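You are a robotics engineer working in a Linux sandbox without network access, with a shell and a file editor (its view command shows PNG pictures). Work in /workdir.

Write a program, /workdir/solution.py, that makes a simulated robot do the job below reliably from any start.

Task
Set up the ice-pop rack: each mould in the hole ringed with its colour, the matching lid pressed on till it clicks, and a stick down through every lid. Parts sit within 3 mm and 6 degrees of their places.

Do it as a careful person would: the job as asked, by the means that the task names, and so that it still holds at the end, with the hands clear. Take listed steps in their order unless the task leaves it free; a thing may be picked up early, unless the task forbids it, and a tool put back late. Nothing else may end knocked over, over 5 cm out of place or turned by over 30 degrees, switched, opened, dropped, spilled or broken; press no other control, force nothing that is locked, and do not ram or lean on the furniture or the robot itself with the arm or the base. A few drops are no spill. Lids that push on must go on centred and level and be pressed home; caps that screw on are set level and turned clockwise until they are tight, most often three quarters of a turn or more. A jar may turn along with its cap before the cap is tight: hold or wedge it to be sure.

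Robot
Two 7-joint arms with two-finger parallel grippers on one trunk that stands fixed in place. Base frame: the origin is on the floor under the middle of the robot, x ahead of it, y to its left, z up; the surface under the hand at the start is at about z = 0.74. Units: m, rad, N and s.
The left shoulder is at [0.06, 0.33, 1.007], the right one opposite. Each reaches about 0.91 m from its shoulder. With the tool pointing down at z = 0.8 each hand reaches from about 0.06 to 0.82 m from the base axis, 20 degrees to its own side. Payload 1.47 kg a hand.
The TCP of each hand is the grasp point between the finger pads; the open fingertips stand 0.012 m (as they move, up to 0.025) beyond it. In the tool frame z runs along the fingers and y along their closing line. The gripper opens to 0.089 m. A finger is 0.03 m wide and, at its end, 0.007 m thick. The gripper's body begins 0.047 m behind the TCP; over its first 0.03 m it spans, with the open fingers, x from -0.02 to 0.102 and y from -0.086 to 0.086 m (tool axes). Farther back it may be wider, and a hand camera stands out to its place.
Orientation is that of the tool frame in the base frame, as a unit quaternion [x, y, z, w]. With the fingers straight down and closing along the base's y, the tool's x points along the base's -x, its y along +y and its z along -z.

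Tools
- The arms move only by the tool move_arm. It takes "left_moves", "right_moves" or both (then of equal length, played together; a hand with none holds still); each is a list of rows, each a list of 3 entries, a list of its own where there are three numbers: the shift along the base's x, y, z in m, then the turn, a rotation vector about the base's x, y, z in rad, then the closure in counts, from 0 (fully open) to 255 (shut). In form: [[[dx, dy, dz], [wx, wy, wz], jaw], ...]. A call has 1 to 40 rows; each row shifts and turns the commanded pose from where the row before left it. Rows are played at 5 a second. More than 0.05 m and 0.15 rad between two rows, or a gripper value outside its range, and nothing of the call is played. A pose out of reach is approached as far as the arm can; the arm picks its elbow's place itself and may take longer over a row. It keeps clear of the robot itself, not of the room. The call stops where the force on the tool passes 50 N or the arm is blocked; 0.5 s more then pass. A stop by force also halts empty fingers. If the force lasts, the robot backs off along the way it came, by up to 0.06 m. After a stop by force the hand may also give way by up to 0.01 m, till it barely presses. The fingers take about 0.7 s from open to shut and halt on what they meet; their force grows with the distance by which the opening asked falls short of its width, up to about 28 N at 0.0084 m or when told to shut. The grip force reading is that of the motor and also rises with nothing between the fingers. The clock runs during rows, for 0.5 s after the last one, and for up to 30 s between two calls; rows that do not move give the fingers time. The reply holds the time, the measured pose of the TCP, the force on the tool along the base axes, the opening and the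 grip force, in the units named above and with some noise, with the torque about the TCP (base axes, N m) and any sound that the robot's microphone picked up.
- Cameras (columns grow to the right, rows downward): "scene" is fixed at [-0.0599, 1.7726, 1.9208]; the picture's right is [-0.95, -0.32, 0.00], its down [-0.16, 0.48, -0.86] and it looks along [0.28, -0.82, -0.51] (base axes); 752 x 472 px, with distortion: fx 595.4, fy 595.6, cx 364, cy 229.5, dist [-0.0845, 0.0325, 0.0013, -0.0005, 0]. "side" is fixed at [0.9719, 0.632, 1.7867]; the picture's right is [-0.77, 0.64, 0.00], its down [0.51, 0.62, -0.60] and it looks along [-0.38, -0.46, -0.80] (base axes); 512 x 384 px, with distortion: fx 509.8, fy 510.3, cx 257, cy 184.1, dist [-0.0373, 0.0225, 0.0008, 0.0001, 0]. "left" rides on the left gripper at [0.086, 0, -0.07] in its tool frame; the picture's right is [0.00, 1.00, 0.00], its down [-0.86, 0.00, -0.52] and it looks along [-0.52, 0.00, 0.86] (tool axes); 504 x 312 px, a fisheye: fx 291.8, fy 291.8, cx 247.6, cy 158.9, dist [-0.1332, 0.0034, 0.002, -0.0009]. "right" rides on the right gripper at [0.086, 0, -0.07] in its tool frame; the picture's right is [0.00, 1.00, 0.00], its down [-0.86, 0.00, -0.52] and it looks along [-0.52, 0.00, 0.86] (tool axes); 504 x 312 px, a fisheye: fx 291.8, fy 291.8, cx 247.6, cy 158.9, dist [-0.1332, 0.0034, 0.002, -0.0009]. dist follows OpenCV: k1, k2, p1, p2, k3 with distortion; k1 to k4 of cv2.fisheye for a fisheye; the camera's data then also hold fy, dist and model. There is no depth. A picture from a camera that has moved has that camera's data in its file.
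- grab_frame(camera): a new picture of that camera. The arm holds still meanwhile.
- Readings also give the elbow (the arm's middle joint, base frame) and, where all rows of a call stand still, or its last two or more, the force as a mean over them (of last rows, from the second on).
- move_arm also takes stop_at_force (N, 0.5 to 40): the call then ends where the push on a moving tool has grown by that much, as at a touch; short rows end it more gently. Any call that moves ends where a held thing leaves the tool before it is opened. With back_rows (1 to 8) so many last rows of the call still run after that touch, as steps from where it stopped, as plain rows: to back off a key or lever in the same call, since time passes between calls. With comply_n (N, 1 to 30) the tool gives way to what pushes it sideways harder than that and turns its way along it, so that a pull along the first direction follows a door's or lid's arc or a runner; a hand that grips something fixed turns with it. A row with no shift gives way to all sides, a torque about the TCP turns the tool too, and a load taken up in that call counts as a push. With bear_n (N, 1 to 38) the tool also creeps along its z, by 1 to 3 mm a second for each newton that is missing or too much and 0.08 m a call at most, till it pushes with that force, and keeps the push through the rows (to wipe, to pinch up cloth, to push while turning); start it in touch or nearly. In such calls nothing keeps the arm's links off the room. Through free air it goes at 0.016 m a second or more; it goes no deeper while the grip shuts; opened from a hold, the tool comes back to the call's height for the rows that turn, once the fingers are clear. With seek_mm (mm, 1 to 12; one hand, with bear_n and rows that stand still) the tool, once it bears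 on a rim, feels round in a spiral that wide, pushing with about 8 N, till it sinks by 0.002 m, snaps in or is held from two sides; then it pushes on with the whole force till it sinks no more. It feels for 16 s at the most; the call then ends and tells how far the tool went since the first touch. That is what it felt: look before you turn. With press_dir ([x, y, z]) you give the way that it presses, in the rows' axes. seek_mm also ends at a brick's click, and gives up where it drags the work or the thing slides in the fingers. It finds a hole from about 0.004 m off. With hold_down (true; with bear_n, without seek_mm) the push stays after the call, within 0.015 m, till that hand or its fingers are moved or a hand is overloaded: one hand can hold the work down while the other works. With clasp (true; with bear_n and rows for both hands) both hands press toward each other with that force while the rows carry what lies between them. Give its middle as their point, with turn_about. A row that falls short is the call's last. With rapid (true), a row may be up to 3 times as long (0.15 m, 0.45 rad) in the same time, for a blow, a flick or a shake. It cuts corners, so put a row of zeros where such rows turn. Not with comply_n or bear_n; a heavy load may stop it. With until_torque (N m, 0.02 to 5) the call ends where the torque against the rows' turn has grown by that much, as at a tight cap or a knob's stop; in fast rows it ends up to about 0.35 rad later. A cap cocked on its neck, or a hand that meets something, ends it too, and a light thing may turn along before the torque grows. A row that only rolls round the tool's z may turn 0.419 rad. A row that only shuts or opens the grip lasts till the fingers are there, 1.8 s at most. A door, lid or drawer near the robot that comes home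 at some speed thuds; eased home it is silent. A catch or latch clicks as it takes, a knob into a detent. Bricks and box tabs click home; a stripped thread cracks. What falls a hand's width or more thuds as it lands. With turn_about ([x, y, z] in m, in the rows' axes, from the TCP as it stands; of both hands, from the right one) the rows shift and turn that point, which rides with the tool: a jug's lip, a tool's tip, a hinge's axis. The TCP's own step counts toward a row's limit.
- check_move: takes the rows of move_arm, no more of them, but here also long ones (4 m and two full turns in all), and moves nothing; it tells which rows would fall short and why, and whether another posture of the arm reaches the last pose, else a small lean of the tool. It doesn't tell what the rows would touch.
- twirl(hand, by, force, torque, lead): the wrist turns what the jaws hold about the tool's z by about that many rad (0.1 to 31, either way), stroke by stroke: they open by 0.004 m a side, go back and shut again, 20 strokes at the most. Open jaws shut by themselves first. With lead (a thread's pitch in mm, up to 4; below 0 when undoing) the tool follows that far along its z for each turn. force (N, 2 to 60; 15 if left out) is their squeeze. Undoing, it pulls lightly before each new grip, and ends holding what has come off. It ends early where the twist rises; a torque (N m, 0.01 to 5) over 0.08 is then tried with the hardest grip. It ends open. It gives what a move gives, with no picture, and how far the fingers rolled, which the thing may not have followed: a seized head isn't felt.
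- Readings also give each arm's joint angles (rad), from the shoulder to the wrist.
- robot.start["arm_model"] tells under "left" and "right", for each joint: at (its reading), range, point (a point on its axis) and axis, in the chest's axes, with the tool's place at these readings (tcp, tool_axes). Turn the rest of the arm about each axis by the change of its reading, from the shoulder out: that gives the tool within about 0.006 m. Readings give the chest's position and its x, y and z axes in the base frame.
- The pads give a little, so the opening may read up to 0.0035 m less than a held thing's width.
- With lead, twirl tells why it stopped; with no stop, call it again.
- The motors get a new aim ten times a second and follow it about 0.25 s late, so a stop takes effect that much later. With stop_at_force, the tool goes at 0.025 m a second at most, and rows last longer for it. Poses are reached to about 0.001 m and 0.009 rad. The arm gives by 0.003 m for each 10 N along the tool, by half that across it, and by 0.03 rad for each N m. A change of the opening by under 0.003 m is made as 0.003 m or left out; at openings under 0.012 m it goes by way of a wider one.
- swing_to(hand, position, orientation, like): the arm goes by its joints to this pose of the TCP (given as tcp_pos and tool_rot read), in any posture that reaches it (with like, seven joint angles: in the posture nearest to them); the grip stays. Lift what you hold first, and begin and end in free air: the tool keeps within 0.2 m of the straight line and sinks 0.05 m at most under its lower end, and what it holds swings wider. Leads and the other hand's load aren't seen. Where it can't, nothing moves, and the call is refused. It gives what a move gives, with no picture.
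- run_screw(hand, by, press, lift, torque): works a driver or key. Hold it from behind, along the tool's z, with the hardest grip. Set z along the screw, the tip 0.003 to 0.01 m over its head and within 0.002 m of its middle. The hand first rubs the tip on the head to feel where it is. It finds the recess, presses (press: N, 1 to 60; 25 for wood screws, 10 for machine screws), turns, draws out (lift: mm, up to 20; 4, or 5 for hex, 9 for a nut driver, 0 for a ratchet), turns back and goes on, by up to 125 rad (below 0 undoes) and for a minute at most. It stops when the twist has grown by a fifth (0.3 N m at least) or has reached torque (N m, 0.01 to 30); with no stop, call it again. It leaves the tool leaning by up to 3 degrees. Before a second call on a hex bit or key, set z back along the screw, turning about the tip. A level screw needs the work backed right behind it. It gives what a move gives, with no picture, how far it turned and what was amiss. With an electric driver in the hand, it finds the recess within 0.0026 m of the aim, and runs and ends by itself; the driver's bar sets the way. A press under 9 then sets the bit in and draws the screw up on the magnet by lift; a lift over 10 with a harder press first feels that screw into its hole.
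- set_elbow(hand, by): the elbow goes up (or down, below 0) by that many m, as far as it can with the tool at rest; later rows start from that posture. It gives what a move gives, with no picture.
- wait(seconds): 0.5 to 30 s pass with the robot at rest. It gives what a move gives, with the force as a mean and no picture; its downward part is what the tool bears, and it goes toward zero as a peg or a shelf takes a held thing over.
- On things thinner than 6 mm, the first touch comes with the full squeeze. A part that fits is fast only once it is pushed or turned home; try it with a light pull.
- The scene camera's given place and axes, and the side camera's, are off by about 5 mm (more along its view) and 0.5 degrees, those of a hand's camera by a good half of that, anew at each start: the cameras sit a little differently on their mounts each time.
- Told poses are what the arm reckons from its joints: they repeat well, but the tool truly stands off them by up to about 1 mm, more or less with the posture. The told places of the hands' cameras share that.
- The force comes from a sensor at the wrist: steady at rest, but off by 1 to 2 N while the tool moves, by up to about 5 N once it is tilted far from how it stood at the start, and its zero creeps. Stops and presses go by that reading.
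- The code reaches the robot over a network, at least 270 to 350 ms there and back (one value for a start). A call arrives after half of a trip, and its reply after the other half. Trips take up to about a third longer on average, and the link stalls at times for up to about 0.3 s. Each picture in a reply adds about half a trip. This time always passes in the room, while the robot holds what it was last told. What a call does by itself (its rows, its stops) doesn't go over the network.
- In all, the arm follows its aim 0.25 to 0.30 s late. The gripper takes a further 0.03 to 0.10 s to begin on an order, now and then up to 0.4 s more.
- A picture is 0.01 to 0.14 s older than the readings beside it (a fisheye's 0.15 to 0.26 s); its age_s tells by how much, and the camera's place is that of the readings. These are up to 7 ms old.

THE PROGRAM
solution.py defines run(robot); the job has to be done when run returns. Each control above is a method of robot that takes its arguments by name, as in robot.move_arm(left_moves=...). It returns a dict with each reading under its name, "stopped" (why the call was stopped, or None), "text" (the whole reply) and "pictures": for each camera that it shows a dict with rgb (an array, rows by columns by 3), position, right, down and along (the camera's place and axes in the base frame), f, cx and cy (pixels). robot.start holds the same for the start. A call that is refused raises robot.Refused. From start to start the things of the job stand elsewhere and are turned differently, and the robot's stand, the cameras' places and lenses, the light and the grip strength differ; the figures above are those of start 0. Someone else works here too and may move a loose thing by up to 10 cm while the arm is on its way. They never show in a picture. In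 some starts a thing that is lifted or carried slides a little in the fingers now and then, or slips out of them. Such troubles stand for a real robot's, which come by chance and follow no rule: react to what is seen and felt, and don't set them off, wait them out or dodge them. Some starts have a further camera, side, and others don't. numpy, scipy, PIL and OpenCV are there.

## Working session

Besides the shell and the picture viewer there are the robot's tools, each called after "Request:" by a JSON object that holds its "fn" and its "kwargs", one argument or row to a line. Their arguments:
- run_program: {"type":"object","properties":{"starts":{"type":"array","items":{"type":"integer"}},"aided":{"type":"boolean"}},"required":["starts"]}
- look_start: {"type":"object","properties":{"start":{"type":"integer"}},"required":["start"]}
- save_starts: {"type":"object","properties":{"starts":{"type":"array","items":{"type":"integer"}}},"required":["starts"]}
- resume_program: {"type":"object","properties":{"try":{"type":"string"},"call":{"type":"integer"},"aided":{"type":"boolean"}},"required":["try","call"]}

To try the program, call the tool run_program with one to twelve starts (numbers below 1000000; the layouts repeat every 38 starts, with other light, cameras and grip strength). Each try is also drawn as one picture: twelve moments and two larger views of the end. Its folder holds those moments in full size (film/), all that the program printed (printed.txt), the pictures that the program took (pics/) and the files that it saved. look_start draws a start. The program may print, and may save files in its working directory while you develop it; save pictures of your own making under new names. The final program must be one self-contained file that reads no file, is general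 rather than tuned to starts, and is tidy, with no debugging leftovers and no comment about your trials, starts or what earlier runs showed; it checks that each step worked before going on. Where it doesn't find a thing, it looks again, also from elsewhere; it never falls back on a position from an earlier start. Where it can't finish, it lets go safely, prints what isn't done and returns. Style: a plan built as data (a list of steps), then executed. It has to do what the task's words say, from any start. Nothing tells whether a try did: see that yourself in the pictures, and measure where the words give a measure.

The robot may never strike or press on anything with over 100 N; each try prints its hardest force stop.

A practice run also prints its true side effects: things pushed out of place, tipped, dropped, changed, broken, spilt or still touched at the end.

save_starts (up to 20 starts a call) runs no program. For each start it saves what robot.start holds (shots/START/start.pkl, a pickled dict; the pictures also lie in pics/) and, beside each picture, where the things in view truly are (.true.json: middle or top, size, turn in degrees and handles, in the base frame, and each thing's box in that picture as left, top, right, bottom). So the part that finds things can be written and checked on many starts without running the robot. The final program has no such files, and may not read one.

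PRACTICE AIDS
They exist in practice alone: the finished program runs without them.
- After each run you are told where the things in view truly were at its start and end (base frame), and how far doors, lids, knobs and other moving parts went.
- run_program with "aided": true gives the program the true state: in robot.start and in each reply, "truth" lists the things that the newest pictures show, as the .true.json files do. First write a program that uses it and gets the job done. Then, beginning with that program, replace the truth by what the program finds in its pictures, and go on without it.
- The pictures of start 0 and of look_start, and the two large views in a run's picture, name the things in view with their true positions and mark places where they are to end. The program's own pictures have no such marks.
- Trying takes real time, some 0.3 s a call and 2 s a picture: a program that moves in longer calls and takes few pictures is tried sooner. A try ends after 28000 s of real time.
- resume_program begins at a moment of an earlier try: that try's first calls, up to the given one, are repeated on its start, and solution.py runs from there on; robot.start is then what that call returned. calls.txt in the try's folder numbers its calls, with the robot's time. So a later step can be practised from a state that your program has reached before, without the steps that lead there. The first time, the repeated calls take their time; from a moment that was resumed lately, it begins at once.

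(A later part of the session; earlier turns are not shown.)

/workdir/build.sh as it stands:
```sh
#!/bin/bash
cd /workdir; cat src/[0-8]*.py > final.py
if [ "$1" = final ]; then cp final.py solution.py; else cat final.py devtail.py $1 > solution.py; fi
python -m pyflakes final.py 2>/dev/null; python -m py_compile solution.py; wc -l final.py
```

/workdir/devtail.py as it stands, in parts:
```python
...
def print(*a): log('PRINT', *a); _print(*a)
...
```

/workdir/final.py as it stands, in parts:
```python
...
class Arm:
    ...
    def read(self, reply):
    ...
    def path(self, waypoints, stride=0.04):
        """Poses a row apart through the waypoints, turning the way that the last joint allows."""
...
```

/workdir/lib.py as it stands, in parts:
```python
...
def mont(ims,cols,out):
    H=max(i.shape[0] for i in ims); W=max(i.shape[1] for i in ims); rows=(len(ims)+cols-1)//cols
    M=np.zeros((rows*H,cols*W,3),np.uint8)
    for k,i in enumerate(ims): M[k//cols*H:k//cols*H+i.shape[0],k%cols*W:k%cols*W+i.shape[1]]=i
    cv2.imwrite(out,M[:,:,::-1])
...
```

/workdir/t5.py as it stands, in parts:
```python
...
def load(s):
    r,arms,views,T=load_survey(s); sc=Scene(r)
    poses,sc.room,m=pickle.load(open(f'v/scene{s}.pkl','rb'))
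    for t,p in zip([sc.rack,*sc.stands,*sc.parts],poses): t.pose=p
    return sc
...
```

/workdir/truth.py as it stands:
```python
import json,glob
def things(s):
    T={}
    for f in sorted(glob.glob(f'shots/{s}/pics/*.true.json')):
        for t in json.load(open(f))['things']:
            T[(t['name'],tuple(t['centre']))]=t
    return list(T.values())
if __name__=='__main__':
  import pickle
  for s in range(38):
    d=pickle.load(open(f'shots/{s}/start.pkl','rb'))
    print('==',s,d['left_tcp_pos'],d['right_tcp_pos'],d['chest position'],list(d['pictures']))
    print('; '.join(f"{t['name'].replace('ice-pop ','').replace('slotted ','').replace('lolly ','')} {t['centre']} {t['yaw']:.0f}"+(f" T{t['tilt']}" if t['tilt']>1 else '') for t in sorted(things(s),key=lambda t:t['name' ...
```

View /workdir/v/a.png

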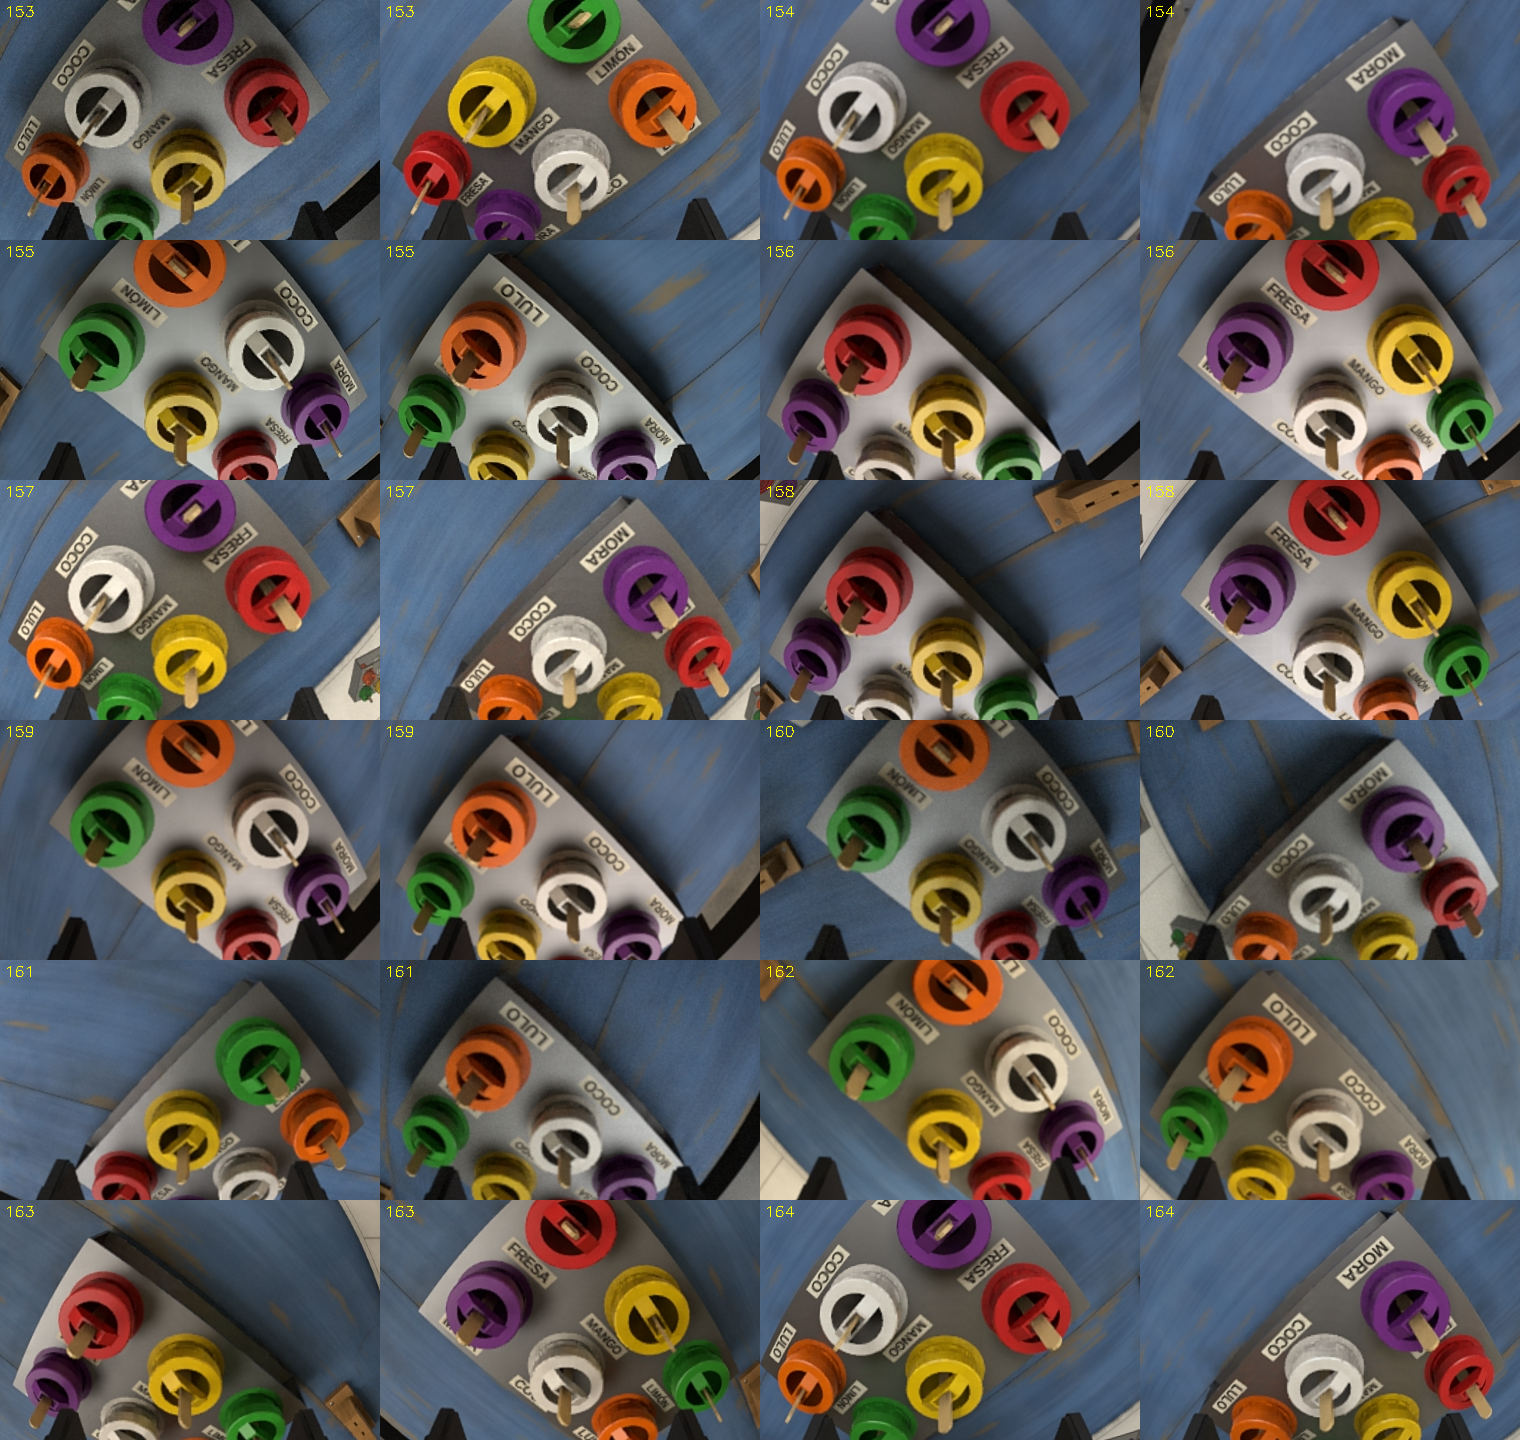

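```bash
cd /workdir && ls runs/039_start163/pics | head -8; ls runs/039_start163/pics | wc -l; python - <<'E'
import json,glob,os
f=sorted(glob.glob('runs/039_start163/pics/*.json'),key=lambda f:int(os.path.basename(f).split('_')[0]))
print(len(f)); print(open(f[10]).read()[:600])
for g in f:
    d=json.load(open(g)); print(os.path.basename(g),[round(x,3) for x in d.get('position',[])],end=' | ')
E
cat lib.py | head -60
```

```text
000_left.json
000_left.png
000_right.json
000_right.png
000_scene.json
000_scene.png
000_side.json
000_side.png
226
113
{"position": [0.6504, -0.2, 1.1188], "right": [-0.5759, -0.8176, -0.0009], "down": [-0.7001, 0.4927, 0.5168], "along": [-0.4221, 0.2983, -0.856], "f": 291.8, "cx": 247.6, "cy": 158.9, "fy": 291.8, "dist": [-0.1332, 0.0034, 0.002, -0.0009], "model": "fisheye", "age_s": 0.217}
000_left.json [0.339, 0.183, 1.085] | 000_scene.json [-0.458, 2.841, 2.065] | 000_side.json [0.688, 1.249, 2.104] | 000_right.json [0.335, -0.192, 1.132] | 005_left.json [0.509, 0.121, 1.119] | 008_left.json [0.61, 0.08, 1.119] | 011_left.json [0.65, 0.2, 1.119] | 014_left.json [0.503, 0.249, 1.119] | 020_right.json [0.508, -0.12, 1.119] | 023_right.json [0.61, -0.08, 1.119] | 026_right.json [0.65, -0.2, 1.119] | 028_right.json [0.503, -0.248, 1.119] | 033_right.json [0.798, -0.393, 0.963] | 035_right.json [0.795, -0.392, 0.917] | 043_right.json [0.687, -0.017, 0.962] | 052_right.json [0.686, -0.015, 0.972] | 057_right.json [0.493, -0.005, 0.964] | 059_right.json [0.494, -0.006, 0.918] | 067_right.json [0.672, 0.081, 0.962] | 074_right.json [0.672, 0.083, 0.975] | 079_right.json [0.556, -0.483, 0.978] | 081_right.json [0.554, -0.484, 0.932] | 089_right.json [0.661, 0.149, 0.976] | 096_right.json [0.661, 0.15, 0.988] | 101_left.json [0.533, 0.454, 0.962]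 | 103_left.json [0.531, 0.454, 0.917] | 110_left.json [0.594, -0.121, 0.961] | 116_left.json [0.594, -0.121, 0.974] | 121_right.json [0.535, -0.221, 0.966] | 123_right.json [0.536, -0.221, 0.921] | 130_right.json [0.593, 0.081, 0.962] | 138_right.json [0.594, 0.083, 0.976] | 142_left.json [0.792, 0.106, 0.964] | 145_left.json [0.792, 0.107, 0.919] | 151_left.json [0.593, 0.04, 0.962] | 158_left.json [0.593, 0.039, 0.974] | 162_left.json [0.381, -0.116, 0.908] | 165_left.json [0.38, -0.118, 0.863] | 171_left.json [0.672, -0.12, 0.932] | 184_left.json [0.672, -0.12, 0.995] | 188_right.json [0.662, -0.359, 0.908] | 190_right.json [0.663, -0.358, 0.863] | 197_right.json [0.673, -0.041, 0.932] | 209_right.json [0.673, -0.041, 0.996] | 213_left.json [0.626, 0.294, 0.907] | 216_left.json [0.626, 0.293, 0.864] | 222_left.json [0.672, 0.041, 0.931] | 241_left.json [0.508, 0.122, 1.119] | 243_left.json [0.609, 0.079, 1.119] | 245_left.json [0.651, 0.201, 1.119] | 248_left.json [0.503, 0.248, 1.119] | 251_right.json [0.504, -0.248, 1.119] | 253_right.json [0.65, -0.201, 1.118] | 255_right.json [0.61, -0.078, 1.119] | 257_right.json [0.509, -0.12, 1.12] | 261_left.json [0.617, 0.226, 0.994] | 263_left.json [0.729, 0.051, 0.994] | 265_left.json [0.527, 0.008, 0.994] | 268_left.json [0.526, 0.011, 0.995] | 270_left.json [0.728, 0.055, 0.994] | 272_left.json [0.617, 0.231, 0.994] | 275_left.json [0.639, 0.187, 0.99] | 278_left.json [0.641, 0.186, 0.946] | 284_left.json [0.588, 0.04, 0.959] | 296_left.json [0.58, 0.012, 0.996] | 300_right.json [0.564, -0.285, 0.909] | 302_right.json [0.565, -0.286, 0.864] | 309_right.json [0.588, -0.005, 0.932] | 321_right.json [0.584, -0.003, 0.996] | 325_left.json [0.63, 0.168, 0.923] | 327_left.json [0.628, 0.168, 0.878] | 333_left.json [0.575, 0.063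, 0.948] | 344_left.json [0.587, 0.075, 0.994] | 348_right.json [0.435, 0.127, 0.923] | 350_right.json [0.435, 0.127, 0.876] | 357_right.json [0.576, 0.143, 0.947] | 368_right.json [0.586, 0.153, 0.996] | 371_left.json [0.673, 0.167, 1.01] | 373_left.json [0.671, 0.169, 0.966] | 382_left.json [0.608, -0.152, 1.033] | 383_right.json [0.309, -0.147, 1.071] | 393_right.json [0.518, 0.021, 0.996] | 395_right.json [0.671, -0.126, 1.011] | 397_right.json [0.672, -0.127, 0.967] | 405_right.json [0.614, 0.1, 1.032] | 406_left.json [0.308, 0.092, 1.07] | 415_right.json [0.703, 0.094, 0.994] | 418_left.json [0.672, 0.203, 1.011] | 420_left.json [0.671, 0.203, 0.967] | 428_left.json [0.608, 0.006, 1.032] | 429_right.json [0.309, 0.013, 1.073] | 439_left.json [0.518, 0.003, 0.994] | 441_left.json [0.673, 0.237, 1.01] | 443_left.json [0.671, 0.237, 0.966] | 453_left.json [0.532, -0.152, 1.033] | 454_right.json [0.261, -0.22, 1.073] | 464_right.json [0.622, -0.15, 0.994] | 466_right.json [0.673, -0.162, 1.01] | 468_right.json [0.672, -0.161, 0.966] | 477_right.json [0.524, 0.099, 1.034] | 478_left.json [0.228, 0.09, 1.074] | 485_right.json [0.612, 0.104, 0.994] | 487_right.json [0.671, -0.196, 1.012] | 489_right.json [0.672, -0.196, 0.966] | 497_right.json [0.527, 0.177, 1.034] | 498_left.json [0.228, 0.171, 1.072] | 508_left.json [0.437, 0.004, 0.995] | 511_right.json [0.695, 0.023, 0.995] | 513_right.json [0.703, 0.094, 0.994] | 516_left.json [0.519, 0.001, 0.993] | 519_right.json [0.61, 0.027, 0.993] | 521_right.json [0.612, 0.103, 0.994] | 525_left.json [0.437, 0.003, 0.995] | import os; os.environ['OMP_NUM_THREADS']='1'; os.environ['OPENBLAS_NUM_THREADS']='1'
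import glob,pickle,time,sys
for _f in sorted(glob.glob('/workdir/src/[0-8]*.py')): exec(compile(open(_f).read(),_f,'exec'))
np.set_printoptions(suppress=True,linewidth=200,precision=2)
from truth import things as true_things
class FakeRobot: pass
def load_survey(s,run='007'):
    d=pickle.load(open(f'/workdir/runs/{run}_start{s}/survey.pkl','rb'))
    r=FakeRobot(); r.start=dict(d['start']); r.start['pictures']={v['side']:v['pic'] for v in d['views'][:2]}
    arms={h:Arm(r,h) for h in('left','right')}; arms['left'].other=arms['right']; arms['right'].other=arms['left']; views=[]; T={}
    for v in d['views']:
        a=arms[v['side']]; a.pose=v['pose']; a.opening=v['opening']; a.fingers=finger_shape(round(a.opening*1000)); a.other.pose=level(0,0,5); views.append(View(v['pic'],a)); views[-1].rgb=v['pic']['rgb']
        for t in v['truth'] or []: T[(t['name'],tuple(t['centre']))]=t
    return r,arms,views,list(T.values())
def mont(ims,cols,out):
    H=max(i.shape[0] for i in ims); W=max(i.shape[1] for i in ims); rows=(len(ims)+cols-1)//cols
    M=np.zeros((rows*H,cols*W,3),np.uint8)
    for k,i in enumerate(ims): M[k//cols*H:k//cols*H+i.shape[0],k%cols*W:k%cols*W+i.shape[1]]=i
    cv2.imwrite(out,M[:,:,::-1])
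def overlay(v,things,s=1,box=None):
    im=cv2.resize(v.rgb,None,fx=s,fy=s,interpolation=cv2.INTER_CUBIC)
    for t in things:
        e=Edges(v,t,things,2)
        for u in (e.pixels+0.5)*s-0.5: cv2.circle(im,tuple(np.round(u*16).astype(int)),8+4*s,(0,255,255),-1,cv2.LINE_AA,4)
    return im if box is None else im[box[1]*s:box[3]*s,box[0]*s:box[2]*s]
def load_scene(s):
    r,arms,views,T=load_survey(s); sc=Scene(r)
    for v in views: v.arm=sc.arms[v.arm.side=='right']
    return sc,views,T

from PIL import Image
def load_run(run):
    """start, list of calls with pictures put back."""
    st,rec=pickle.load(open(f'/workdir/runs/{run}/rec.pkl','rb'))
    files=[f for f in sorted(glob.glob(f'/workdir/runs/{run}/pics/*.png'),key=lambda f:int(os.path.basename(f).split('_')[0])) if not os.path.basename(f).startswith('000')]
    byn={}
    for f in files: byn.setdefault(int(os.path.basename(f).split('_')[0]),[]).append(f)
    grabs=[(kw,r) for n,kw,r in rec if n=='grab_frame']
    files=files[len(files)-len(grabs):]
    for f in sorted(glob.glob(f"/workdir/runs/*_{run.split('_')[1]}/rec.pkl")):
        if 'arm_model' in st and 'left' in st['pictures'] and 'right' in st['pictures']: break
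        st=pickle.load(open(f,'rb'))[0]
    for (kw,r),f in zip(grabs,files): r['pictures'][kw['camera']]['rgb']=np.array(Image.open(f).convert('RGB')); r['file']=f
    return st,rec
def run_views(run):
    """A scene at the start, and every picture of the run as a view (numbered from 1, as in the log)."""
    st,rec=load_run(run); r=FakeRobot(); r.start=st; sc=Scene(r); arms={a.side:a for a in sc.arms}
    first=[View(st['pictures'][a.side],a) for a in sc.arms]; views=[None]
    for v,a in zip(first,sc.arms): v.rgb=st['pictures'][a.side]['rgb']
    for n,kw,rep in rec:
        if isinstance(rep,str) or n=='check_move': continue
        if n=='grab_frame':
            p=rep['pictures'][kw['camera']]; v=View(p,arms[kw['camera']]); v.rgb=p['rgb']; v.truth=rep.get('truth'); views.append(v)
        else:
            for a in sc.arms: a.read(rep)
    return sc,first,views
def show(t): return f"{t} {(t.middle*1000).round(1)} lean {np.degrees(lean_of(t.pose)):.1f} axis {t.pose[:3,2]}"
def saved_scene(s):
    r,arms,views,T=load_survey(s); sc=Scene(r)
    poses,sc.room,mounts=pickle.load(open(f'/workdir/v/sceneB{s}.pkl','rb'))
```

```bash
cd /workdir && cat devtail.py | head -135
```

```text
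# ================================================================= development only
import pickle, time, traceback, sys
np.set_printoptions(suppress=True, linewidth=200, precision=1)
LOG = []
def log(*a): LOG.append(' '.join(str(x) for x in a))
class Proxy:
    def __init__(s, robot):
        s.r, s.start, s.Refused, s.rec, s.n, s.truth, s.t = robot, robot.start, robot.Refused, [], 0, robot.start.get('truth'), 0
    def __getattr__(s, name):
        def call(**kw):
            s.n += 1
            try: r = getattr(s.r, name)(**kw)
            except s.Refused as e:
                log(f'  #{s.n} {name} REFUSED {e}'); s.rec.append((name, kw, str(e))); raise
            c = dict(r)
            if c.get('pictures'): c['pictures'] = {k: {a: b for a, b in v.items() if a != 'rgb'} for k, v in c['pictures'].items()}
            s.rec.append((name, kw, c))
            if name == 'grab_frame': s.truth = r.get('truth') or s.truth; log(f'  #{s.n} look {kw["camera"]} pic{sum(x[0]=="grab_frame" for x in s.rec)}')
            elif name == 'check_move': log(f'  #{s.n} check', r['text'][:200])
            else:
                h = kw.get('hand') or ('left' if 'left_moves' in kw else 'right'); s.t = r['t']
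                o = {k: v for k, v in kw.items() if not k.endswith('moves') and k not in ('hand', 'press_dir')}
                log(f"  #{s.n} t{r['t']} {name[:4]} {h[0]} n{len(kw.get(h+'_moves', []))} {o or ''} p{np.array(r[h+'_tcp_pos'])*1000} F{r[h+'_force']} w{r[h+'_gripper_width']*1000:.1f} q7 {np.degrees(r[h+'_joint angles'][6]):.0f} el{r[h+'_elbow'][2]:.2f}",
                    'STOP ' + r['stopped'] if r['stopped'] else '', 'HEARD ' + str(r['heard']) if 'heard' in r else '',
                    [l[:160] for l in r['text'].split('\n') if not l.startswith(('left', 'right', 'chest', 't:', 'truth', 'stopped', 'heard', 'head pan'))] or '')
            return r
        return call
def versus(thing):
    T = [t for t in (PROXY.truth or []) if t['name'].endswith(thing.kind) and (thing.kind in ('stick', 'rack') or t['name'].startswith(thing.colour))]
    if not T or thing.pose is None: return ''
    t = min(T, key=lambda t: norm(thing.middle - t['centre']))
    return f"| err {(thing.middle - t['centre'])*1000} yaw {np.degrees(wrap(yaw_of(thing.pose) - np.radians(t['yaw']), np.pi)):.1f} truetilt {t['tilt']}"
def where(thing):
    return 'nowhere' if thing.pose is None else f"{thing.middle*1000} yaw {np.degrees(yaw_of(thing.pose)):.1f} lean {np.degrees(lean_of(thing.pose)):.1f}"
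DEPTH = [0]
def hook(owner, name, before=None, after=None, quiet=False):
    inner = owner[name] if isinstance(owner, dict) else getattr(owner, name, None)
    if inner is None: return
    def outer(*a, **k):
        memo = before(*a, **k) if before and not DEPTH[0] else None
        DEPTH[0] += quiet
        try: r = inner(*a, **k)
        finally: DEPTH[0] -= quiet
        if after and not DEPTH[0]: after(r, memo, *a, **k)
        return r
    owner.__setitem__(name, outer) if isinstance(owner, dict) else setattr(owner, name, outer)
def _refined(r, memo, views, thing, others, *a, **k):
    log(f'    refine {thing} {r:.2f} (e {edge_support(views, thing, others):.2f}) {where(thing)} moved {(thing.middle-memo)*1000}', versus(thing))
    if 'SHOW' in globals(): SHOW(views, thing, others)
hook(globals(), 'refine', lambda views, thing, *a, **k: thing.middle, _refined)
def _searched(r, memo, views, thing, *a, **k):
    keep, thing.pose = thing.pose, r[1]; log(f'    search {thing} {r[0]:.2f} {where(thing)}', versus(thing)); thing.pose = keep
hook(globals(), 'search', None, _searched, True)
def _polished(r, memo, views, thing, *a, **k):
    keep, thing.pose = thing.pose, r[1]; log(f'    polish {thing} {r[0]:.2f} {where(thing)}', versus(thing)); thing.pose = keep
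hook(globals(), 'polish', None, _polished, True)
hook(Scene, 'track', lambda s, holder, views: holder.middle, lambda r, m, s, holder, views: log(f'    track {holder} {r} e {edge_support(views, holder, s.things()):.2f} moved {(holder.middle-m)*1000}', versus(holder)))
def _route(route):
    a, b = route.start @ inverse(route.hold), route.goal @ inverse(route.hold)
    L = lambda t: '%+.0f' % (np.degrees(np.arccos(-t[2, 2].clip(-1, 1))) * (1 if t[2, 0] < 0 else -1))
    return f"by {route.arm.side} lean {L(a)}>{L(b)} w {route.grip.width}{' skim' if route.grip.skims else ''} cost {route.cost:.1f} to {route.colour or 'table @%.0f' % np.degrees(lean_of(route.goal))}"
hook(Job, 'pick', lambda s, route: log(f'PICK {route.part} {where(route.part)} {_route(route)}'))
hook(Job, 'drag', lambda s, d: log(f'DRAG {d.part} {where(d.part)} by {d.arm.side} shift {d.shift*1000} cost {d.cost:.1f} lean {np.degrees(np.arccos(-d.tool[2,2].clip(-1,1))):.0f}'))
hook(Job, 'put', lambda s, route: log(f'PUT {route.part}'))
hook(Job, 'set_down', lambda s, route, pose: log(f'SETDOWN {route.part}'))
hook(Job, 'check_load', lambda s, arm, views: arm.load.pose, lambda r, m, s, arm, views: log(f'    load {arm.load} slid {norm(carry(arm.load.pose, arm.load.shape.corners) - carry(m, arm.load.shape.corners)).max()*1000:.1f} {where(arm.load)}', versus(arm.load)))
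hook(Crew, 'survey', lambda s: log('SURVEY'), lambda r, m, s: log('SURVEYED missing', [str(p) for p in s.scene.parts if p.pose is None], 'seated', len(s.scene.seated), 'cpu %.0f' % time.process_time()))
hook(Crew, 'post_watch', lambda s, arm: log('WATCH'))
hook(Crew, 'hunt', lambda s, part, views: log(f'HUNT {part}'))
SETBACKS, MAX_SETBACKS = [0], 16
def _setback(s, *a):
    log('!! SETBACK', *a); SETBACKS[0] += 1
    if SETBACKS[0] > MAX_SETBACKS: raise RuntimeError('dev: too many setbacks')
Setback.__init__ = _setback
_run, _print = run, print
def print(*a): log('PRINT', *a); _print(*a)
def run(robot):
    global PROXY
    PROXY = Proxy(robot); t0 = time.process_time()
    try: _run(PROXY)
    except Exception: log(traceback.format_exc()); _print(traceback.format_exc()[-400:])
    finally:
        log('cpu', time.process_time() - t0)
        if 'REPLAY' not in globals():
            open('log.txt', 'w').write('\n'.join(LOG) + '\n')
            pickle.dump((robot.start, PROXY.rec), open('rec.pkl', 'wb'))
STATES = {}
def _state(s, kind, colour):
    sc = s.scene; things = [sc.rack, *sc.stands, *sc.parts]
    STATES[(kind, colour) if (kind, colour) not in STATES else (kind, colour, PROXY.n)] = dict(n=PROXY.n, poses=[None if t.pose is None else t.pose.copy() for t in things], room=sc.room.astype(np.float32),
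        seated=[(things.index(p), c) for p, c in sc.seated.items()], arms=[(a.mount, a.gains, a.parked, a.jaw) for a in sc.arms], model=PROXY.start['arm_model'])
    if 'REPLAY' not in globals(): pickle.dump(STATES, open('states.pkl', 'wb'))
hook(Job, 'fit', _state)
hook(globals(), 'shows_stick', None, lambda r, m, view, place: log('    shows_stick', r))
hook(Crew, 'look_into', lambda s, place: log('LOOKINTO'))
# ---- forced drops and resuming
DROP = [None]
_getattr = Proxy.__getattr__
def _dropping(s, name):
    call = _getattr(s, name)
    if name != 'move_arm': return call
    def move(**kw):
        key = 'left_moves' if 'left_moves' in kw else 'right_moves'
        rows = kw[key]
        if DROP[0] is None or len(rows) < 8 or rows[0][2] < 250: return call(**kw)
        k, DROP[0] = max(2, int(DROP[0] * (len(rows) - 2))), None
        counts = int(np.interp(s.rec[-1][2].get(key[:-5] + 'gripper_width', 0.05) + 0.02, OPENINGS, JAW_COUNTS))
        log('FORCED DROP at row', k, 'of', len(rows))
        call(**{key: rows[:k - 1] + [[a, b, counts] for a, b, _ in rows[k - 1:k + 2]]})
        r = dict(call(**{key: [[[0, 0, 0], [0, 0, 0], 255]] * 5})); r['stopped'] = 'the held thing left the tool'
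        return r
    return move
Proxy.__getattr__ = _dropping
def resumed(robot, name, key):
    import glob
    for f in sorted(glob.glob(f"/workdir/runs/*_{name.split('_')[1]}/rec.pkl")):
        st = pickle.load(open(f, 'rb'))[0]
        if 'arm_model' in st and 'left' in st['pictures'] and 'right' in st['pictures']: break
    S = pickle.load(open(f'/workdir/runs/{name}/states.pkl', 'rb'))[key]
    robot.start = st; job = Job(robot); sc = job.scene; job.first_views = []
    things = [sc.rack, *sc.stands, *sc.parts]
    for t, p in zip(things, S['poses']): t.pose = p
    sc.seated = {things[i]: c for i, c in S['seated']}; sc.room = S['room']
    last = robot.wait(seconds=0.5)
    for a, (m, g, p, j) in zip(sc.arms, S['arms']): a.mount, a.gains, a.parked, a.jaw = m, g, p, j; a.read(last); a.heard = ''
    _state(job, 'start', 'start')
    return job
```

```bash
cd /workdir && python - <<'E'
from lib import *
ims=[]
for n in ['209_right','216_left','222_left','243_left','263_left','265_left','275_left','278_left','284_left']:
    im=np.array(Image.open(f'runs/039_start163/pics/{n}.png').convert('RGB')).copy(); cv2.putText(im,n,(4,16),0,0.5,(255,255,0),1); ims.append(im)
mont(ims,3,'v/a.png')
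E
sed -n 205,235p runs/039_start163/calls.txt
```

```text
205 457.4 s grab_frame
206 462.3 s move_arm
207 462.6 s grab_frame
208 467.1 s move_arm
209 467.4 s grab_frame
210 471.4 s move_arm
211 475.7 s move_arm
212 476.0 s grab_frame
213 480.4 s move_arm
214 480.9 s grab_frame
215 485.7 s move_arm
216 486.0 s grab_frame
217 490.8 s move_arm
218 491.2 s grab_frame
219 497.0 s move_arm
220 501.2 s move_arm
221 501.6 s grab_frame
222 506.7 s move_arm
223 507.1 s grab_frame
224 512.3 s move_arm
225 512.6 s grab_frame
226 536.2 s move_arm
227 536.5 s grab_frame
228 541.9 s move_arm
229 542.2 s grab_frame
230 547.7 s move_arm
231 548.1 s grab_frame
232 562.3 s move_arm
233 563.7 s move_arm
234 564.1 s grab_frame
235 566.0 s move_arm
```

View /workdir/v/a.png

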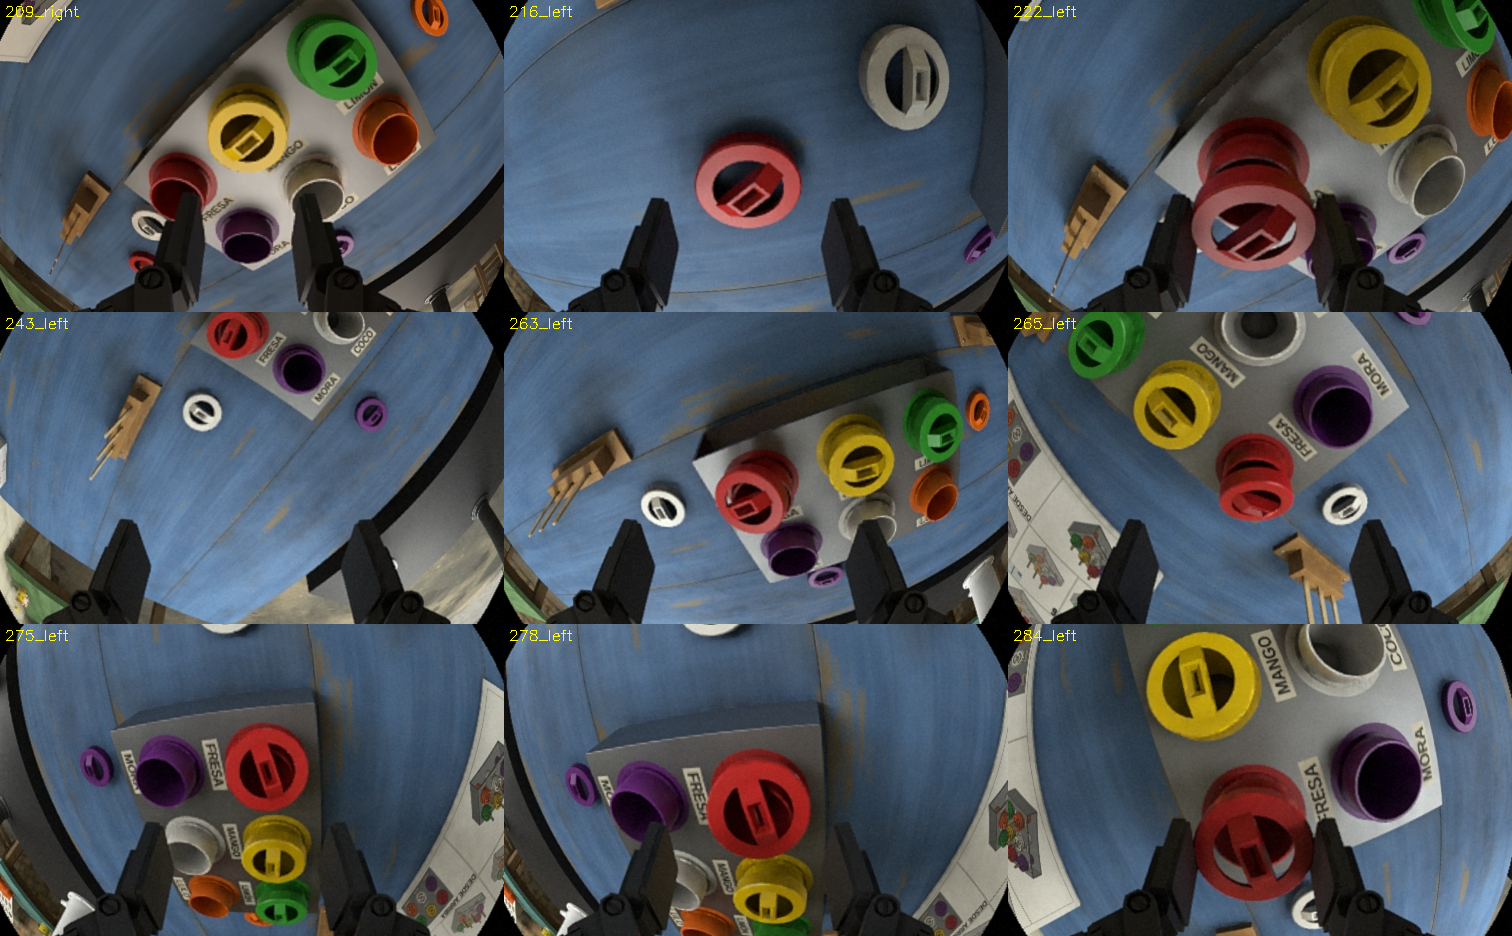

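```bash
cd /workdir && sed -n 190,206p runs/039_start163/calls.txt; ./build.sh
```

```text
190 417.4 s move_arm
191 419.1 s move_arm
192 420.6 s move_arm
193 422.3 s move_arm
194 423.8 s move_arm
195 427.4 s move_arm
196 434.2 s move_arm
197 440.5 s move_arm
198 442.1 s move_arm
199 443.8 s move_arm
200 445.4 s move_arm
201 446.9 s move_arm
202 452.0 s move_arm
203 452.3 s grab_frame
204 457.1 s move_arm
205 457.4 s grab_frame
206 462.3 s move_arm
2027 final.py
```

Request:
{"fn": "run_program", "kwargs": {
  "starts": [161,163],
  "aided": false
}}

```text
start 161: the program ran to its end; ended at 1556 s after 604 calls; force stops 0; side effects: none; picture: runs/040_start161/film.png
truly, at the start (base frame, m): ice-pop rack middle [0.457, 0.008, 0.77], turned -26.0 degrees; red ice-pop mould middle [0.539, -0.294, 0.777], turned 56.0 degrees; lolly stick middle [0.672, 0.323, 0.807], turned -90.0 degrees; yellow ice-pop mould middle [0.717, 0.114, 0.777], turned 67.0 degrees; lolly stick middle [0.672, 0.289, 0.807], turned -90.0 degrees; green ice-pop mould middle [0.537, -0.197, 0.777], turned -96.0 degrees; lolly stick middle [0.672, 0.255, 0.807], turned -90.0 degrees; purple ice-pop mould middle [0.806, 0.413, 0.777], turned 81.0 degrees; lolly stick middle [0.672, -0.213, 0.807], turned -90.0 degrees; white ice-pop mould middle [0.87, -0.29, 0.777], turned -80.0 degrees; lolly stick middle [0.672, -0.247, 0.807], turned -90.0 degrees; orange ice-pop mould middle [0.591, 0.359, 0.777], turned -105.0 degrees; lolly stick middle [0.672, -0.281, 0.807], turned -90.0 degrees; red slotted lid middle [0.343, 0.237, 0.749], turned -94.0 degrees; yellow slotted lid middle [0.541, -0.416, 0.749], turned 50.0 degrees; green slotted lid middle [0.303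, -0.208, 0.749], turned 89.0 degrees
truly, at the end (base frame, m): ice-pop rack middle [0.457, 0.008, 0.77], turned -26.0 degrees; red ice-pop mould middle [0.405, 0.085, 0.787], turned 73.0 degrees; lolly stick middle [0.405, 0.086, 0.81], turned -27.0 degrees; yellow ice-pop mould middle [0.477, 0.049, 0.787], turned 108.0 degrees; lolly stick middle [0.478, 0.049, 0.81], turned -24.0 degrees; green ice-pop mould middle [0.55, 0.014, 0.787], turned -71.0 degrees; lolly stick middle [0.549, 0.014, 0.81], turned -24.0 degrees; purple ice-pop mould middle [0.37, 0.012, 0.787], turned 20.0 degrees; lolly stick middle [0.515, -0.058, 0.81], turned 154.0 degrees; white ice-pop mould middle [0.442, -0.022, 0.787], turned 20.0 degrees; lolly stick middle [0.371, 0.012, 0.81], turned 156.0 degrees; orange ice-pop mould middle [0.515, -0.058, 0.787], turned 165.0 degrees; lolly stick middle [0.441, -0.023, 0.81], turned -27.0 degrees; red slotted lid middle [0.405, 0.085, 0.825], turned 153.0 degrees; yellow slotted lid middle [0.477, 0.049, 0.825], turned 156.0 degrees; green slotted lid middle [0.55, 0.014, 0.825], turned 156.0 degrees
yellow mould: the yellow mould is not where it was; looking again
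yellow lid: the yellow lid slipped out of the fingers; looking again
yellow lid: the yellow lid slipped out of the fingers; looking again
white stick: the wood stick slipped out of the fingers; looking again

start 163: the program ran to its end; ended at 962 s after 414 calls; force stops 0; side effects: none; picture: runs/040_start163/film.png
truly, at the start (base frame, m): ice-pop rack middle [0.566, 0.02, 0.77], turned -90.0 degrees; red ice-pop mould middle [0.486, -0.471, 0.777], turned 145.0 degrees; lolly stick middle [0.672, 0.323, 0.807], turned -90.0 degrees; yellow ice-pop mould middle [0.426, -0.061, 0.777], turned -166.0 degrees; lolly stick middle [0.672, 0.289, 0.807], turned -90.0 degrees; green ice-pop mould middle [0.711, -0.39, 0.777], turned -15.0 degrees; lolly stick middle [0.672, 0.255, 0.807], turned -90.0 degrees; purple ice-pop mould middle [0.713, 0.139, 0.777], turned -52.0 degrees; lolly stick middle [0.672, -0.213, 0.807], turned -90.0 degrees; white ice-pop mould middle [0.454, -0.249, 0.777], turned 166.0 degrees; lolly stick middle [0.672, -0.247, 0.807], turned -90.0 degrees; orange ice-pop mould middle [0.449, 0.437, 0.777], turned -142.0 degrees; lolly stick middle [0.672, -0.281, 0.807], turned -90.0 degrees; red slotted lid middle [0.542, 0.312, 0.749], turned 122.0 degrees; yellow slotted lid middle [0.577, -0.365, 0.749], turned 140.0 degrees; green slotted lid middle [0.34, -0.042, 0.749], turned -106.0 degrees
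truly, at the end (base frame, m): ice-pop rack middle [0.566, 0.02, 0.77], turned -90.0 degrees; red ice-pop mould middle [0.612, 0.1, 0.787], turned -155.0 degrees; lolly stick middle [0.533, -0.06, 0.81], turned -91.0 degrees; yellow ice-pop mould middle [0.612, 0.02, 0.787], turned -164.0 degrees; lolly stick middle [0.612, 0.101, 0.81], turned -91.0 degrees; green ice-pop mould middle [0.613, -0.06, 0.787], turned 23.0 degrees; lolly stick middle [0.613, -0.06, 0.81], turned -89.0 degrees; purple ice-pop mould middle [0.532, 0.1, 0.787], turned -88.0 degrees; lolly stick middle [0.612, 0.02, 0.81], turned -88.0 degrees; white ice-pop mould middle [0.532, 0.02, 0.787], turned -165.0 degrees; lolly stick middle [0.532, 0.02, 0.81], turned -88.0 degrees; orange ice-pop mould middle [0.532, -0.061, 0.787], turned 159.0 degrees; lolly stick middle [0.531, 0.1, 0.81], turned -91.0 degrees; red slotted lid middle [0.612, 0.1, 0.825], turned 90.0 degrees; yellow slotted lid middle [0.612, 0.02, 0.825], turned 91.0 degrees; green slotted lid middle [0.613, -0.06, 0.825], turned -89.0 degrees
```

```bash
cd /workdir && cat > tl.py <<'E'
import json,glob,os,sys
run=sys.argv[1]
f=sorted(glob.glob(f'runs/{run}/pics/*.json'),key=lambda f:int(os.path.basename(f).split('_')[0]))
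f=[g for g in f if not os.path.basename(g).startswith('000')]
t0=0;k=0;line=''
for l in open(f'runs/{run}/calls.txt'):
    n,t,_,name=l.split(); t=float(t)
    if name=='grab_frame':
        d=json.load(open(f[k])); print(line,f'| #{n} {os.path.basename(f[k])[:-5]}',[round(x,2) for x in d['position']]); k+=1; line=''
    else: line+=f" {'' if name=='move_arm' else name[:4]}{t-t0:.1f}"
    t0=t
E
python tl.py 039_start161; echo; python tl.py 039_start163 | sed -n 38,50p
```

```text
 5.4 set_1.7 3.1 | #4 005_left [0.51, 0.12, 1.12]
 4.9 | #6 008_left [0.61, 0.08, 1.12]
 4.9 | #8 011_left [0.65, 0.2, 1.12]
 4.7 | #10 014_left [0.5, 0.25, 1.12]
 4.1 2.6 swin3.7 2.4 4.5 | #16 023_right [0.51, -0.12, 1.12]
 4.9 | #18 026_right [0.61, -0.08, 1.12]
 4.9 | #20 029_right [0.65, -0.2, 1.12]
 4.5 | #22 031_right [0.5, -0.25, 1.12]
 36.5 1.7 | #25 036_right [0.62, -0.18, 0.96]
 2.0 | #27 038_right [0.62, -0.18, 0.92]
 2.5 2.0 1.7 3.5 2.0 | #33 046_right [0.62, 0.06, 0.96]
 2.0 1.5 1.7 3.3 1.8 2.0 | #40 055_right [0.62, 0.06, 0.97]
 5.3 7.2 1.6 | #44 061_left [0.78, 0.05, 0.96]
 1.9 | #46 063_left [0.78, 0.05, 0.92]
 2.6 1.9 1.7 3.8 1.9 | #52 070_left [0.54, -0.01, 0.96]
 2.0 3.3 1.8 2.0 | #57 077_left [0.54, -0.01, 0.97]
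 4.9 3.6 1.7 | #61 082_right [0.62, -0.28, 0.96]
 1.9 | #63 084_right [0.62, -0.28, 0.92]
 2.6 1.9 1.5 2.2 1.7 6.5 | #70 093_right [0.51, -0.12, 1.12]
 4.9 | #72 095_right [0.61, -0.08, 1.12]
 4.9 | #74 098_right [0.65, -0.2, 1.12]
 4.5 | #76 100_right [0.5, -0.25, 1.12]
 4.1 set_1.7 7.3 | #80 105_left [0.51, 0.12, 1.12]
 5.0 | #82 108_left [0.61, 0.08, 1.12]
 4.9 | #84 110_left [0.65, 0.2, 1.12]
 4.5 | #86 112_left [0.5, 0.25, 1.12]
 5.4 3.3 | #89 116_right [0.5, -0.42, 0.99]
 5.5 | #91 118_right [0.66, -0.29, 0.99]
 5.4 | #93 121_right [0.49, -0.18, 0.99]
 13.4 1.8 | #96 125_right [0.62, -0.32, 0.96]
 2.0 | #98 127_right [0.62, -0.32, 0.92]
 2.6 2.0 1.7 4.5 1.9 | #104 134_right [0.49, 0.11, 0.96]
 1.9 1.5 3.4 1.7 1.9 | #110 140_right [0.49, 0.11, 0.98]
 5.5 5.7 1.7 | #114 145_left [0.67, 0.38, 0.96]
 1.9 | #116 147_left [0.67, 0.38, 0.92]
 2.6 2.0 1.9 4.9 2.0 | #122 154_left [0.54, -0.14, 0.96]
 2.1 1.6 1.5 3.3 1.8 1.9 | #129 162_left [0.54, -0.14, 0.97]
 5.4 5.2 1.5 | #133 166_right [0.91, -0.28, 1.0]
 2.0 | #135 168_right [0.91, -0.27, 0.95]
 2.5 1.7 1.7 5.5 2.0 | #141 175_right [0.43, 0.02, 1.0]
 2.1 3.3 1.8 1.9 | #146 181_right [0.43, 0.02, 1.01]
 4.9 4.4 1.6 | #150 185_left [0.86, 0.42, 0.99]
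 1.9 | #152 187_left [0.86, 0.42, 0.94]
 2.6 1.9 1.8 5.3 1.9 | #158 194_left [0.39, -0.04, 0.99]
 2.1 1.5 3.3 2.0 1.9 | #164 200_left [0.39, -0.04, 1.0]
 1.9 3.2 2.0 | #168 205_left [0.36, -0.28, 0.91]
 1.9 | #170 207_left [0.36, -0.27, 0.86]
 2.6 2.0 1.7 4.5 2.0 | #176 213_left [0.63, 0.04, 0.93]
 2.1 2.6 1.7 1.5 2.0 2.2 3.4 2.0 | #185 223_left [0.63, 0.04, 1.0]
 5.2 set_1.7 4.0 1.9 | #190 229_right [0.63, -0.41, 0.91]
 2.0 | #192 231_right [0.63, -0.41, 0.86]
 2.5 2.0 1.7 5.7 1.9 | #198 237_right [0.45, 0.13, 0.93]
 2.1 1.6 1.5 2.6 1.7 1.5 1.7 2.1 3.7 2.0 | #209 249_right [0.45, 0.13, 0.99]
 4.6 2.0 | #212 252_right [0.41, 0.3, 0.91]
 2.0 | #214 254_right [0.41, 0.29, 0.86]
 2.6 1.9 1.7 4.5 1.9 | #220 261_right [0.38, 0.17, 0.93]
 2.1 2.4 1.8 1.5 1.7 2.0 3.0 1.9 | #229 270_right [0.38, 0.17, 1.0]
 5.6 6.8 2.0 | #233 275_left [0.4, -0.37, 0.92]
 2.0 | #235 277_left [0.4, -0.37, 0.88]
 2.6 1.7 1.7 4.3 1.7 | #241 283_left [0.54, -0.13, 0.95]
 2.0 1.6 1.5 2.4 1.7 1.8 1.9 2.1 3.6 1.9 | #252 295_left [0.54, -0.14, 1.0]
 5.6 5.1 2.0 | #256 299_right [0.7, 0.05, 0.91]
 2.1 | #258 301_right [0.7, 0.05, 0.86]
 2.6 1.7 1.5 1.9 2.2 4.3 | #265 309_right [0.51, -0.12, 1.12]
 4.9 | #267 311_right [0.61, -0.08, 1.12]
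 4.9 | #269 313_right [0.65, -0.2, 1.12]
 4.5 | #271 315_right [0.5, -0.25, 1.12]
 4.1 7.0 | #274 319_left [0.51, 0.12, 1.12]
 4.9 | #276 321_left [0.61, 0.08, 1.12]
 4.9 | #278 323_left [0.65, 0.2, 1.12]
 4.5 | #280 325_left [0.5, 0.25, 1.12]
 4.2 | #282 327_left [0.69, 0.09, 0.99]
 5.6 | #284 329_left [0.73, -0.07, 0.99]
 5.3 | #286 331_left [0.57, -0.11, 0.99]
 15.8 6.0 1.9 | #290 336_right [0.76, -0.04, 0.91]
 2.0 | #292 338_right [0.76, -0.04, 0.86]
 2.6 2.0 1.6 6.1 1.9 | #298 344_right [0.41, 0.06, 0.93]
 2.0 1.5 1.5 2.3 1.8 1.5 1.9 2.1 3.3 1.9 | #309 356_right [0.41, 0.06, 0.99]
 4.9 4.2 1.9 | #313 360_left [0.56, 0.27, 0.91]
 2.0 | #315 362_left [0.56, 0.27, 0.86]
 2.5 2.1 1.7 4.9 2.0 | #321 368_left [0.4, -0.07, 0.93]
 2.0 1.5 1.5 1.9 18.0 2.5 1.6 1.5 1.7 2.2 2.7 2.0 | #334 382_left [0.4, -0.07, 0.99]
 5.2 | #336 384_left [0.67, 0.17, 1.01]
 1.9 | #338 387_left [0.67, 0.17, 0.97]
 2.4 1.7 2.0 4.4 1.7 chec0.4 6.7 | #346 395_left [0.63, -0.02, 1.03]
 | #347 396_right [0.47, -0.28, 1.07]
 2.1 3.9 1.6 1.5 1.6 5.5 1.7 2.0 3.9 | #357 407_left [0.67, 0.05, 0.99]
 6.1 | #359 409_left [0.67, 0.2, 1.01]
 1.9 | #361 411_left [0.67, 0.2, 0.97]
 2.5 1.9 2.0 4.1 1.7 chec0.4 4.0 | #369 419_left [0.55, 0.01, 1.03]
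 | #370 420_right [0.4, -0.25, 1.07]
 2.0 3.9 1.6 1.5 1.6 5.5 1.7 2.0 4.1 | #380 431_left [0.6, 0.09, 0.99]
 6.3 | #382 433_left [0.67, 0.24, 1.01]
 2.0 | #384 435_left [0.67, 0.23, 0.97]
 2.4 2.0 1.9 4.3 1.8 chec0.3 4.2 set_1.5 | #393 444_left [0.48, 0.05, 1.03]
 | #394 445_right [0.33, -0.21, 1.07]
 1.9 4.2 1.5 5.5 1.8 2.0 3.9 | #402 454_left [0.45, -0.03, 0.99]
 5.2 9.0 | #405 457_right [0.67, -0.13, 1.01]
 1.9 | #407 459_right [0.67, -0.13, 0.97]
 2.5 1.7 1.9 5.8 1.7 chec0.4 4.3 | #415 467_right [0.59, -0.1, 1.03]
 | #416 468_left [0.59, 0.24, 1.07]
 4.6 1.5 5.3 1.8 1.9 4.2 | #423 476_right [0.56, -0.18, 0.99]
 7.8 | #425 478_right [0.67, -0.16, 1.01]
 2.0 | #427 480_right [0.67, -0.16, 0.97]
 2.5 1.9 2.0 5.7 1.8 chec0.3 3.9 | #435 488_right [0.52, -0.06, 1.04]
 | #436 489_left [0.52, 0.27, 1.07]
 2.1 4.0 1.5 1.5 5.5 1.7 1.9 3.9 | #445 499_right [0.48, -0.14, 1.0]
 8.0 | #447 501_right [0.67, -0.2, 1.01]
 2.0 | #449 503_right [0.67, -0.2, 0.97]
 2.5 2.0 1.9 5.8 1.7 chec0.4 3.5 | #457 511_right [0.45, -0.02, 1.03]
 | #458 512_left [0.45, 0.31, 1.07]
 2.1 3.5 1.5 1.6 1.5 5.5 2.0 1.8 4.0 | #468 523_right [0.41, -0.11, 0.99]
 3.1 | #470 525_right [0.59, -0.11, 0.99]
 5.0 4.6 | #473 528_left [0.6, 0.08, 0.99]
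 2.7 | #475 530_left [0.52, 0.13, 0.99]
 4.6 4.3 | #478 533_right [0.56, -0.18, 1.0]
 2.5 | #480 535_right [0.48, -0.14, 0.99]
 2.5 | #482 537_right [0.41, -0.11, 0.99]

 1.9 | #157 190_right [0.66, -0.36, 0.86]
 2.5 2.2 1.7 4.5 1.9 | #163 197_right [0.67, -0.04, 0.93]
 1.9 1.4 1.6 2.2 1.7 1.4 1.9 2.0 3.6 1.8 | #174 209_right [0.67, -0.04, 1.0]
 5.5 3.7 1.9 | #178 213_left [0.63, 0.29, 0.91]
 1.8 | #180 216_left [0.63, 0.29, 0.86]
 2.5 2.2 1.7 3.6 1.9 | #186 222_left [0.67, 0.04, 0.93]
 1.9 1.5 1.4 2.8 1.7 1.5 1.7 1.5 3.6 6.8 6.3 1.6 1.7 1.6 1.5 5.1 | #203 241_left [0.51, 0.12, 1.12]
 4.8 | #205 243_left [0.61, 0.08, 1.12]
 4.9 | #207 245_left [0.65, 0.2, 1.12]
 4.5 | #209 248_left [0.5, 0.25, 1.12]
 4.0 4.3 | #212 251_right [0.5, -0.25, 1.12]
 4.4 | #214 253_right [0.65, -0.2, 1.12]
 4.8 | #216 255_right [0.61, -0.08, 1.12]
```

```bash
cd /workdir && cat > solution.py <<'E'
def run(robot):
    s = robot.start
    print('STOPPED', s.get('stopped'), 'HEARD', s.get('heard'))
    for k in 'left_tcp_pos', 'left_force', 'left_gripper_width', 'right_tcp_pos', 'right_force':
        print(k, s[k])
    robot.grab_frame(camera='left')
    robot.grab_frame(camera='side' ) if False else None
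E
```

```text
(no output)
```

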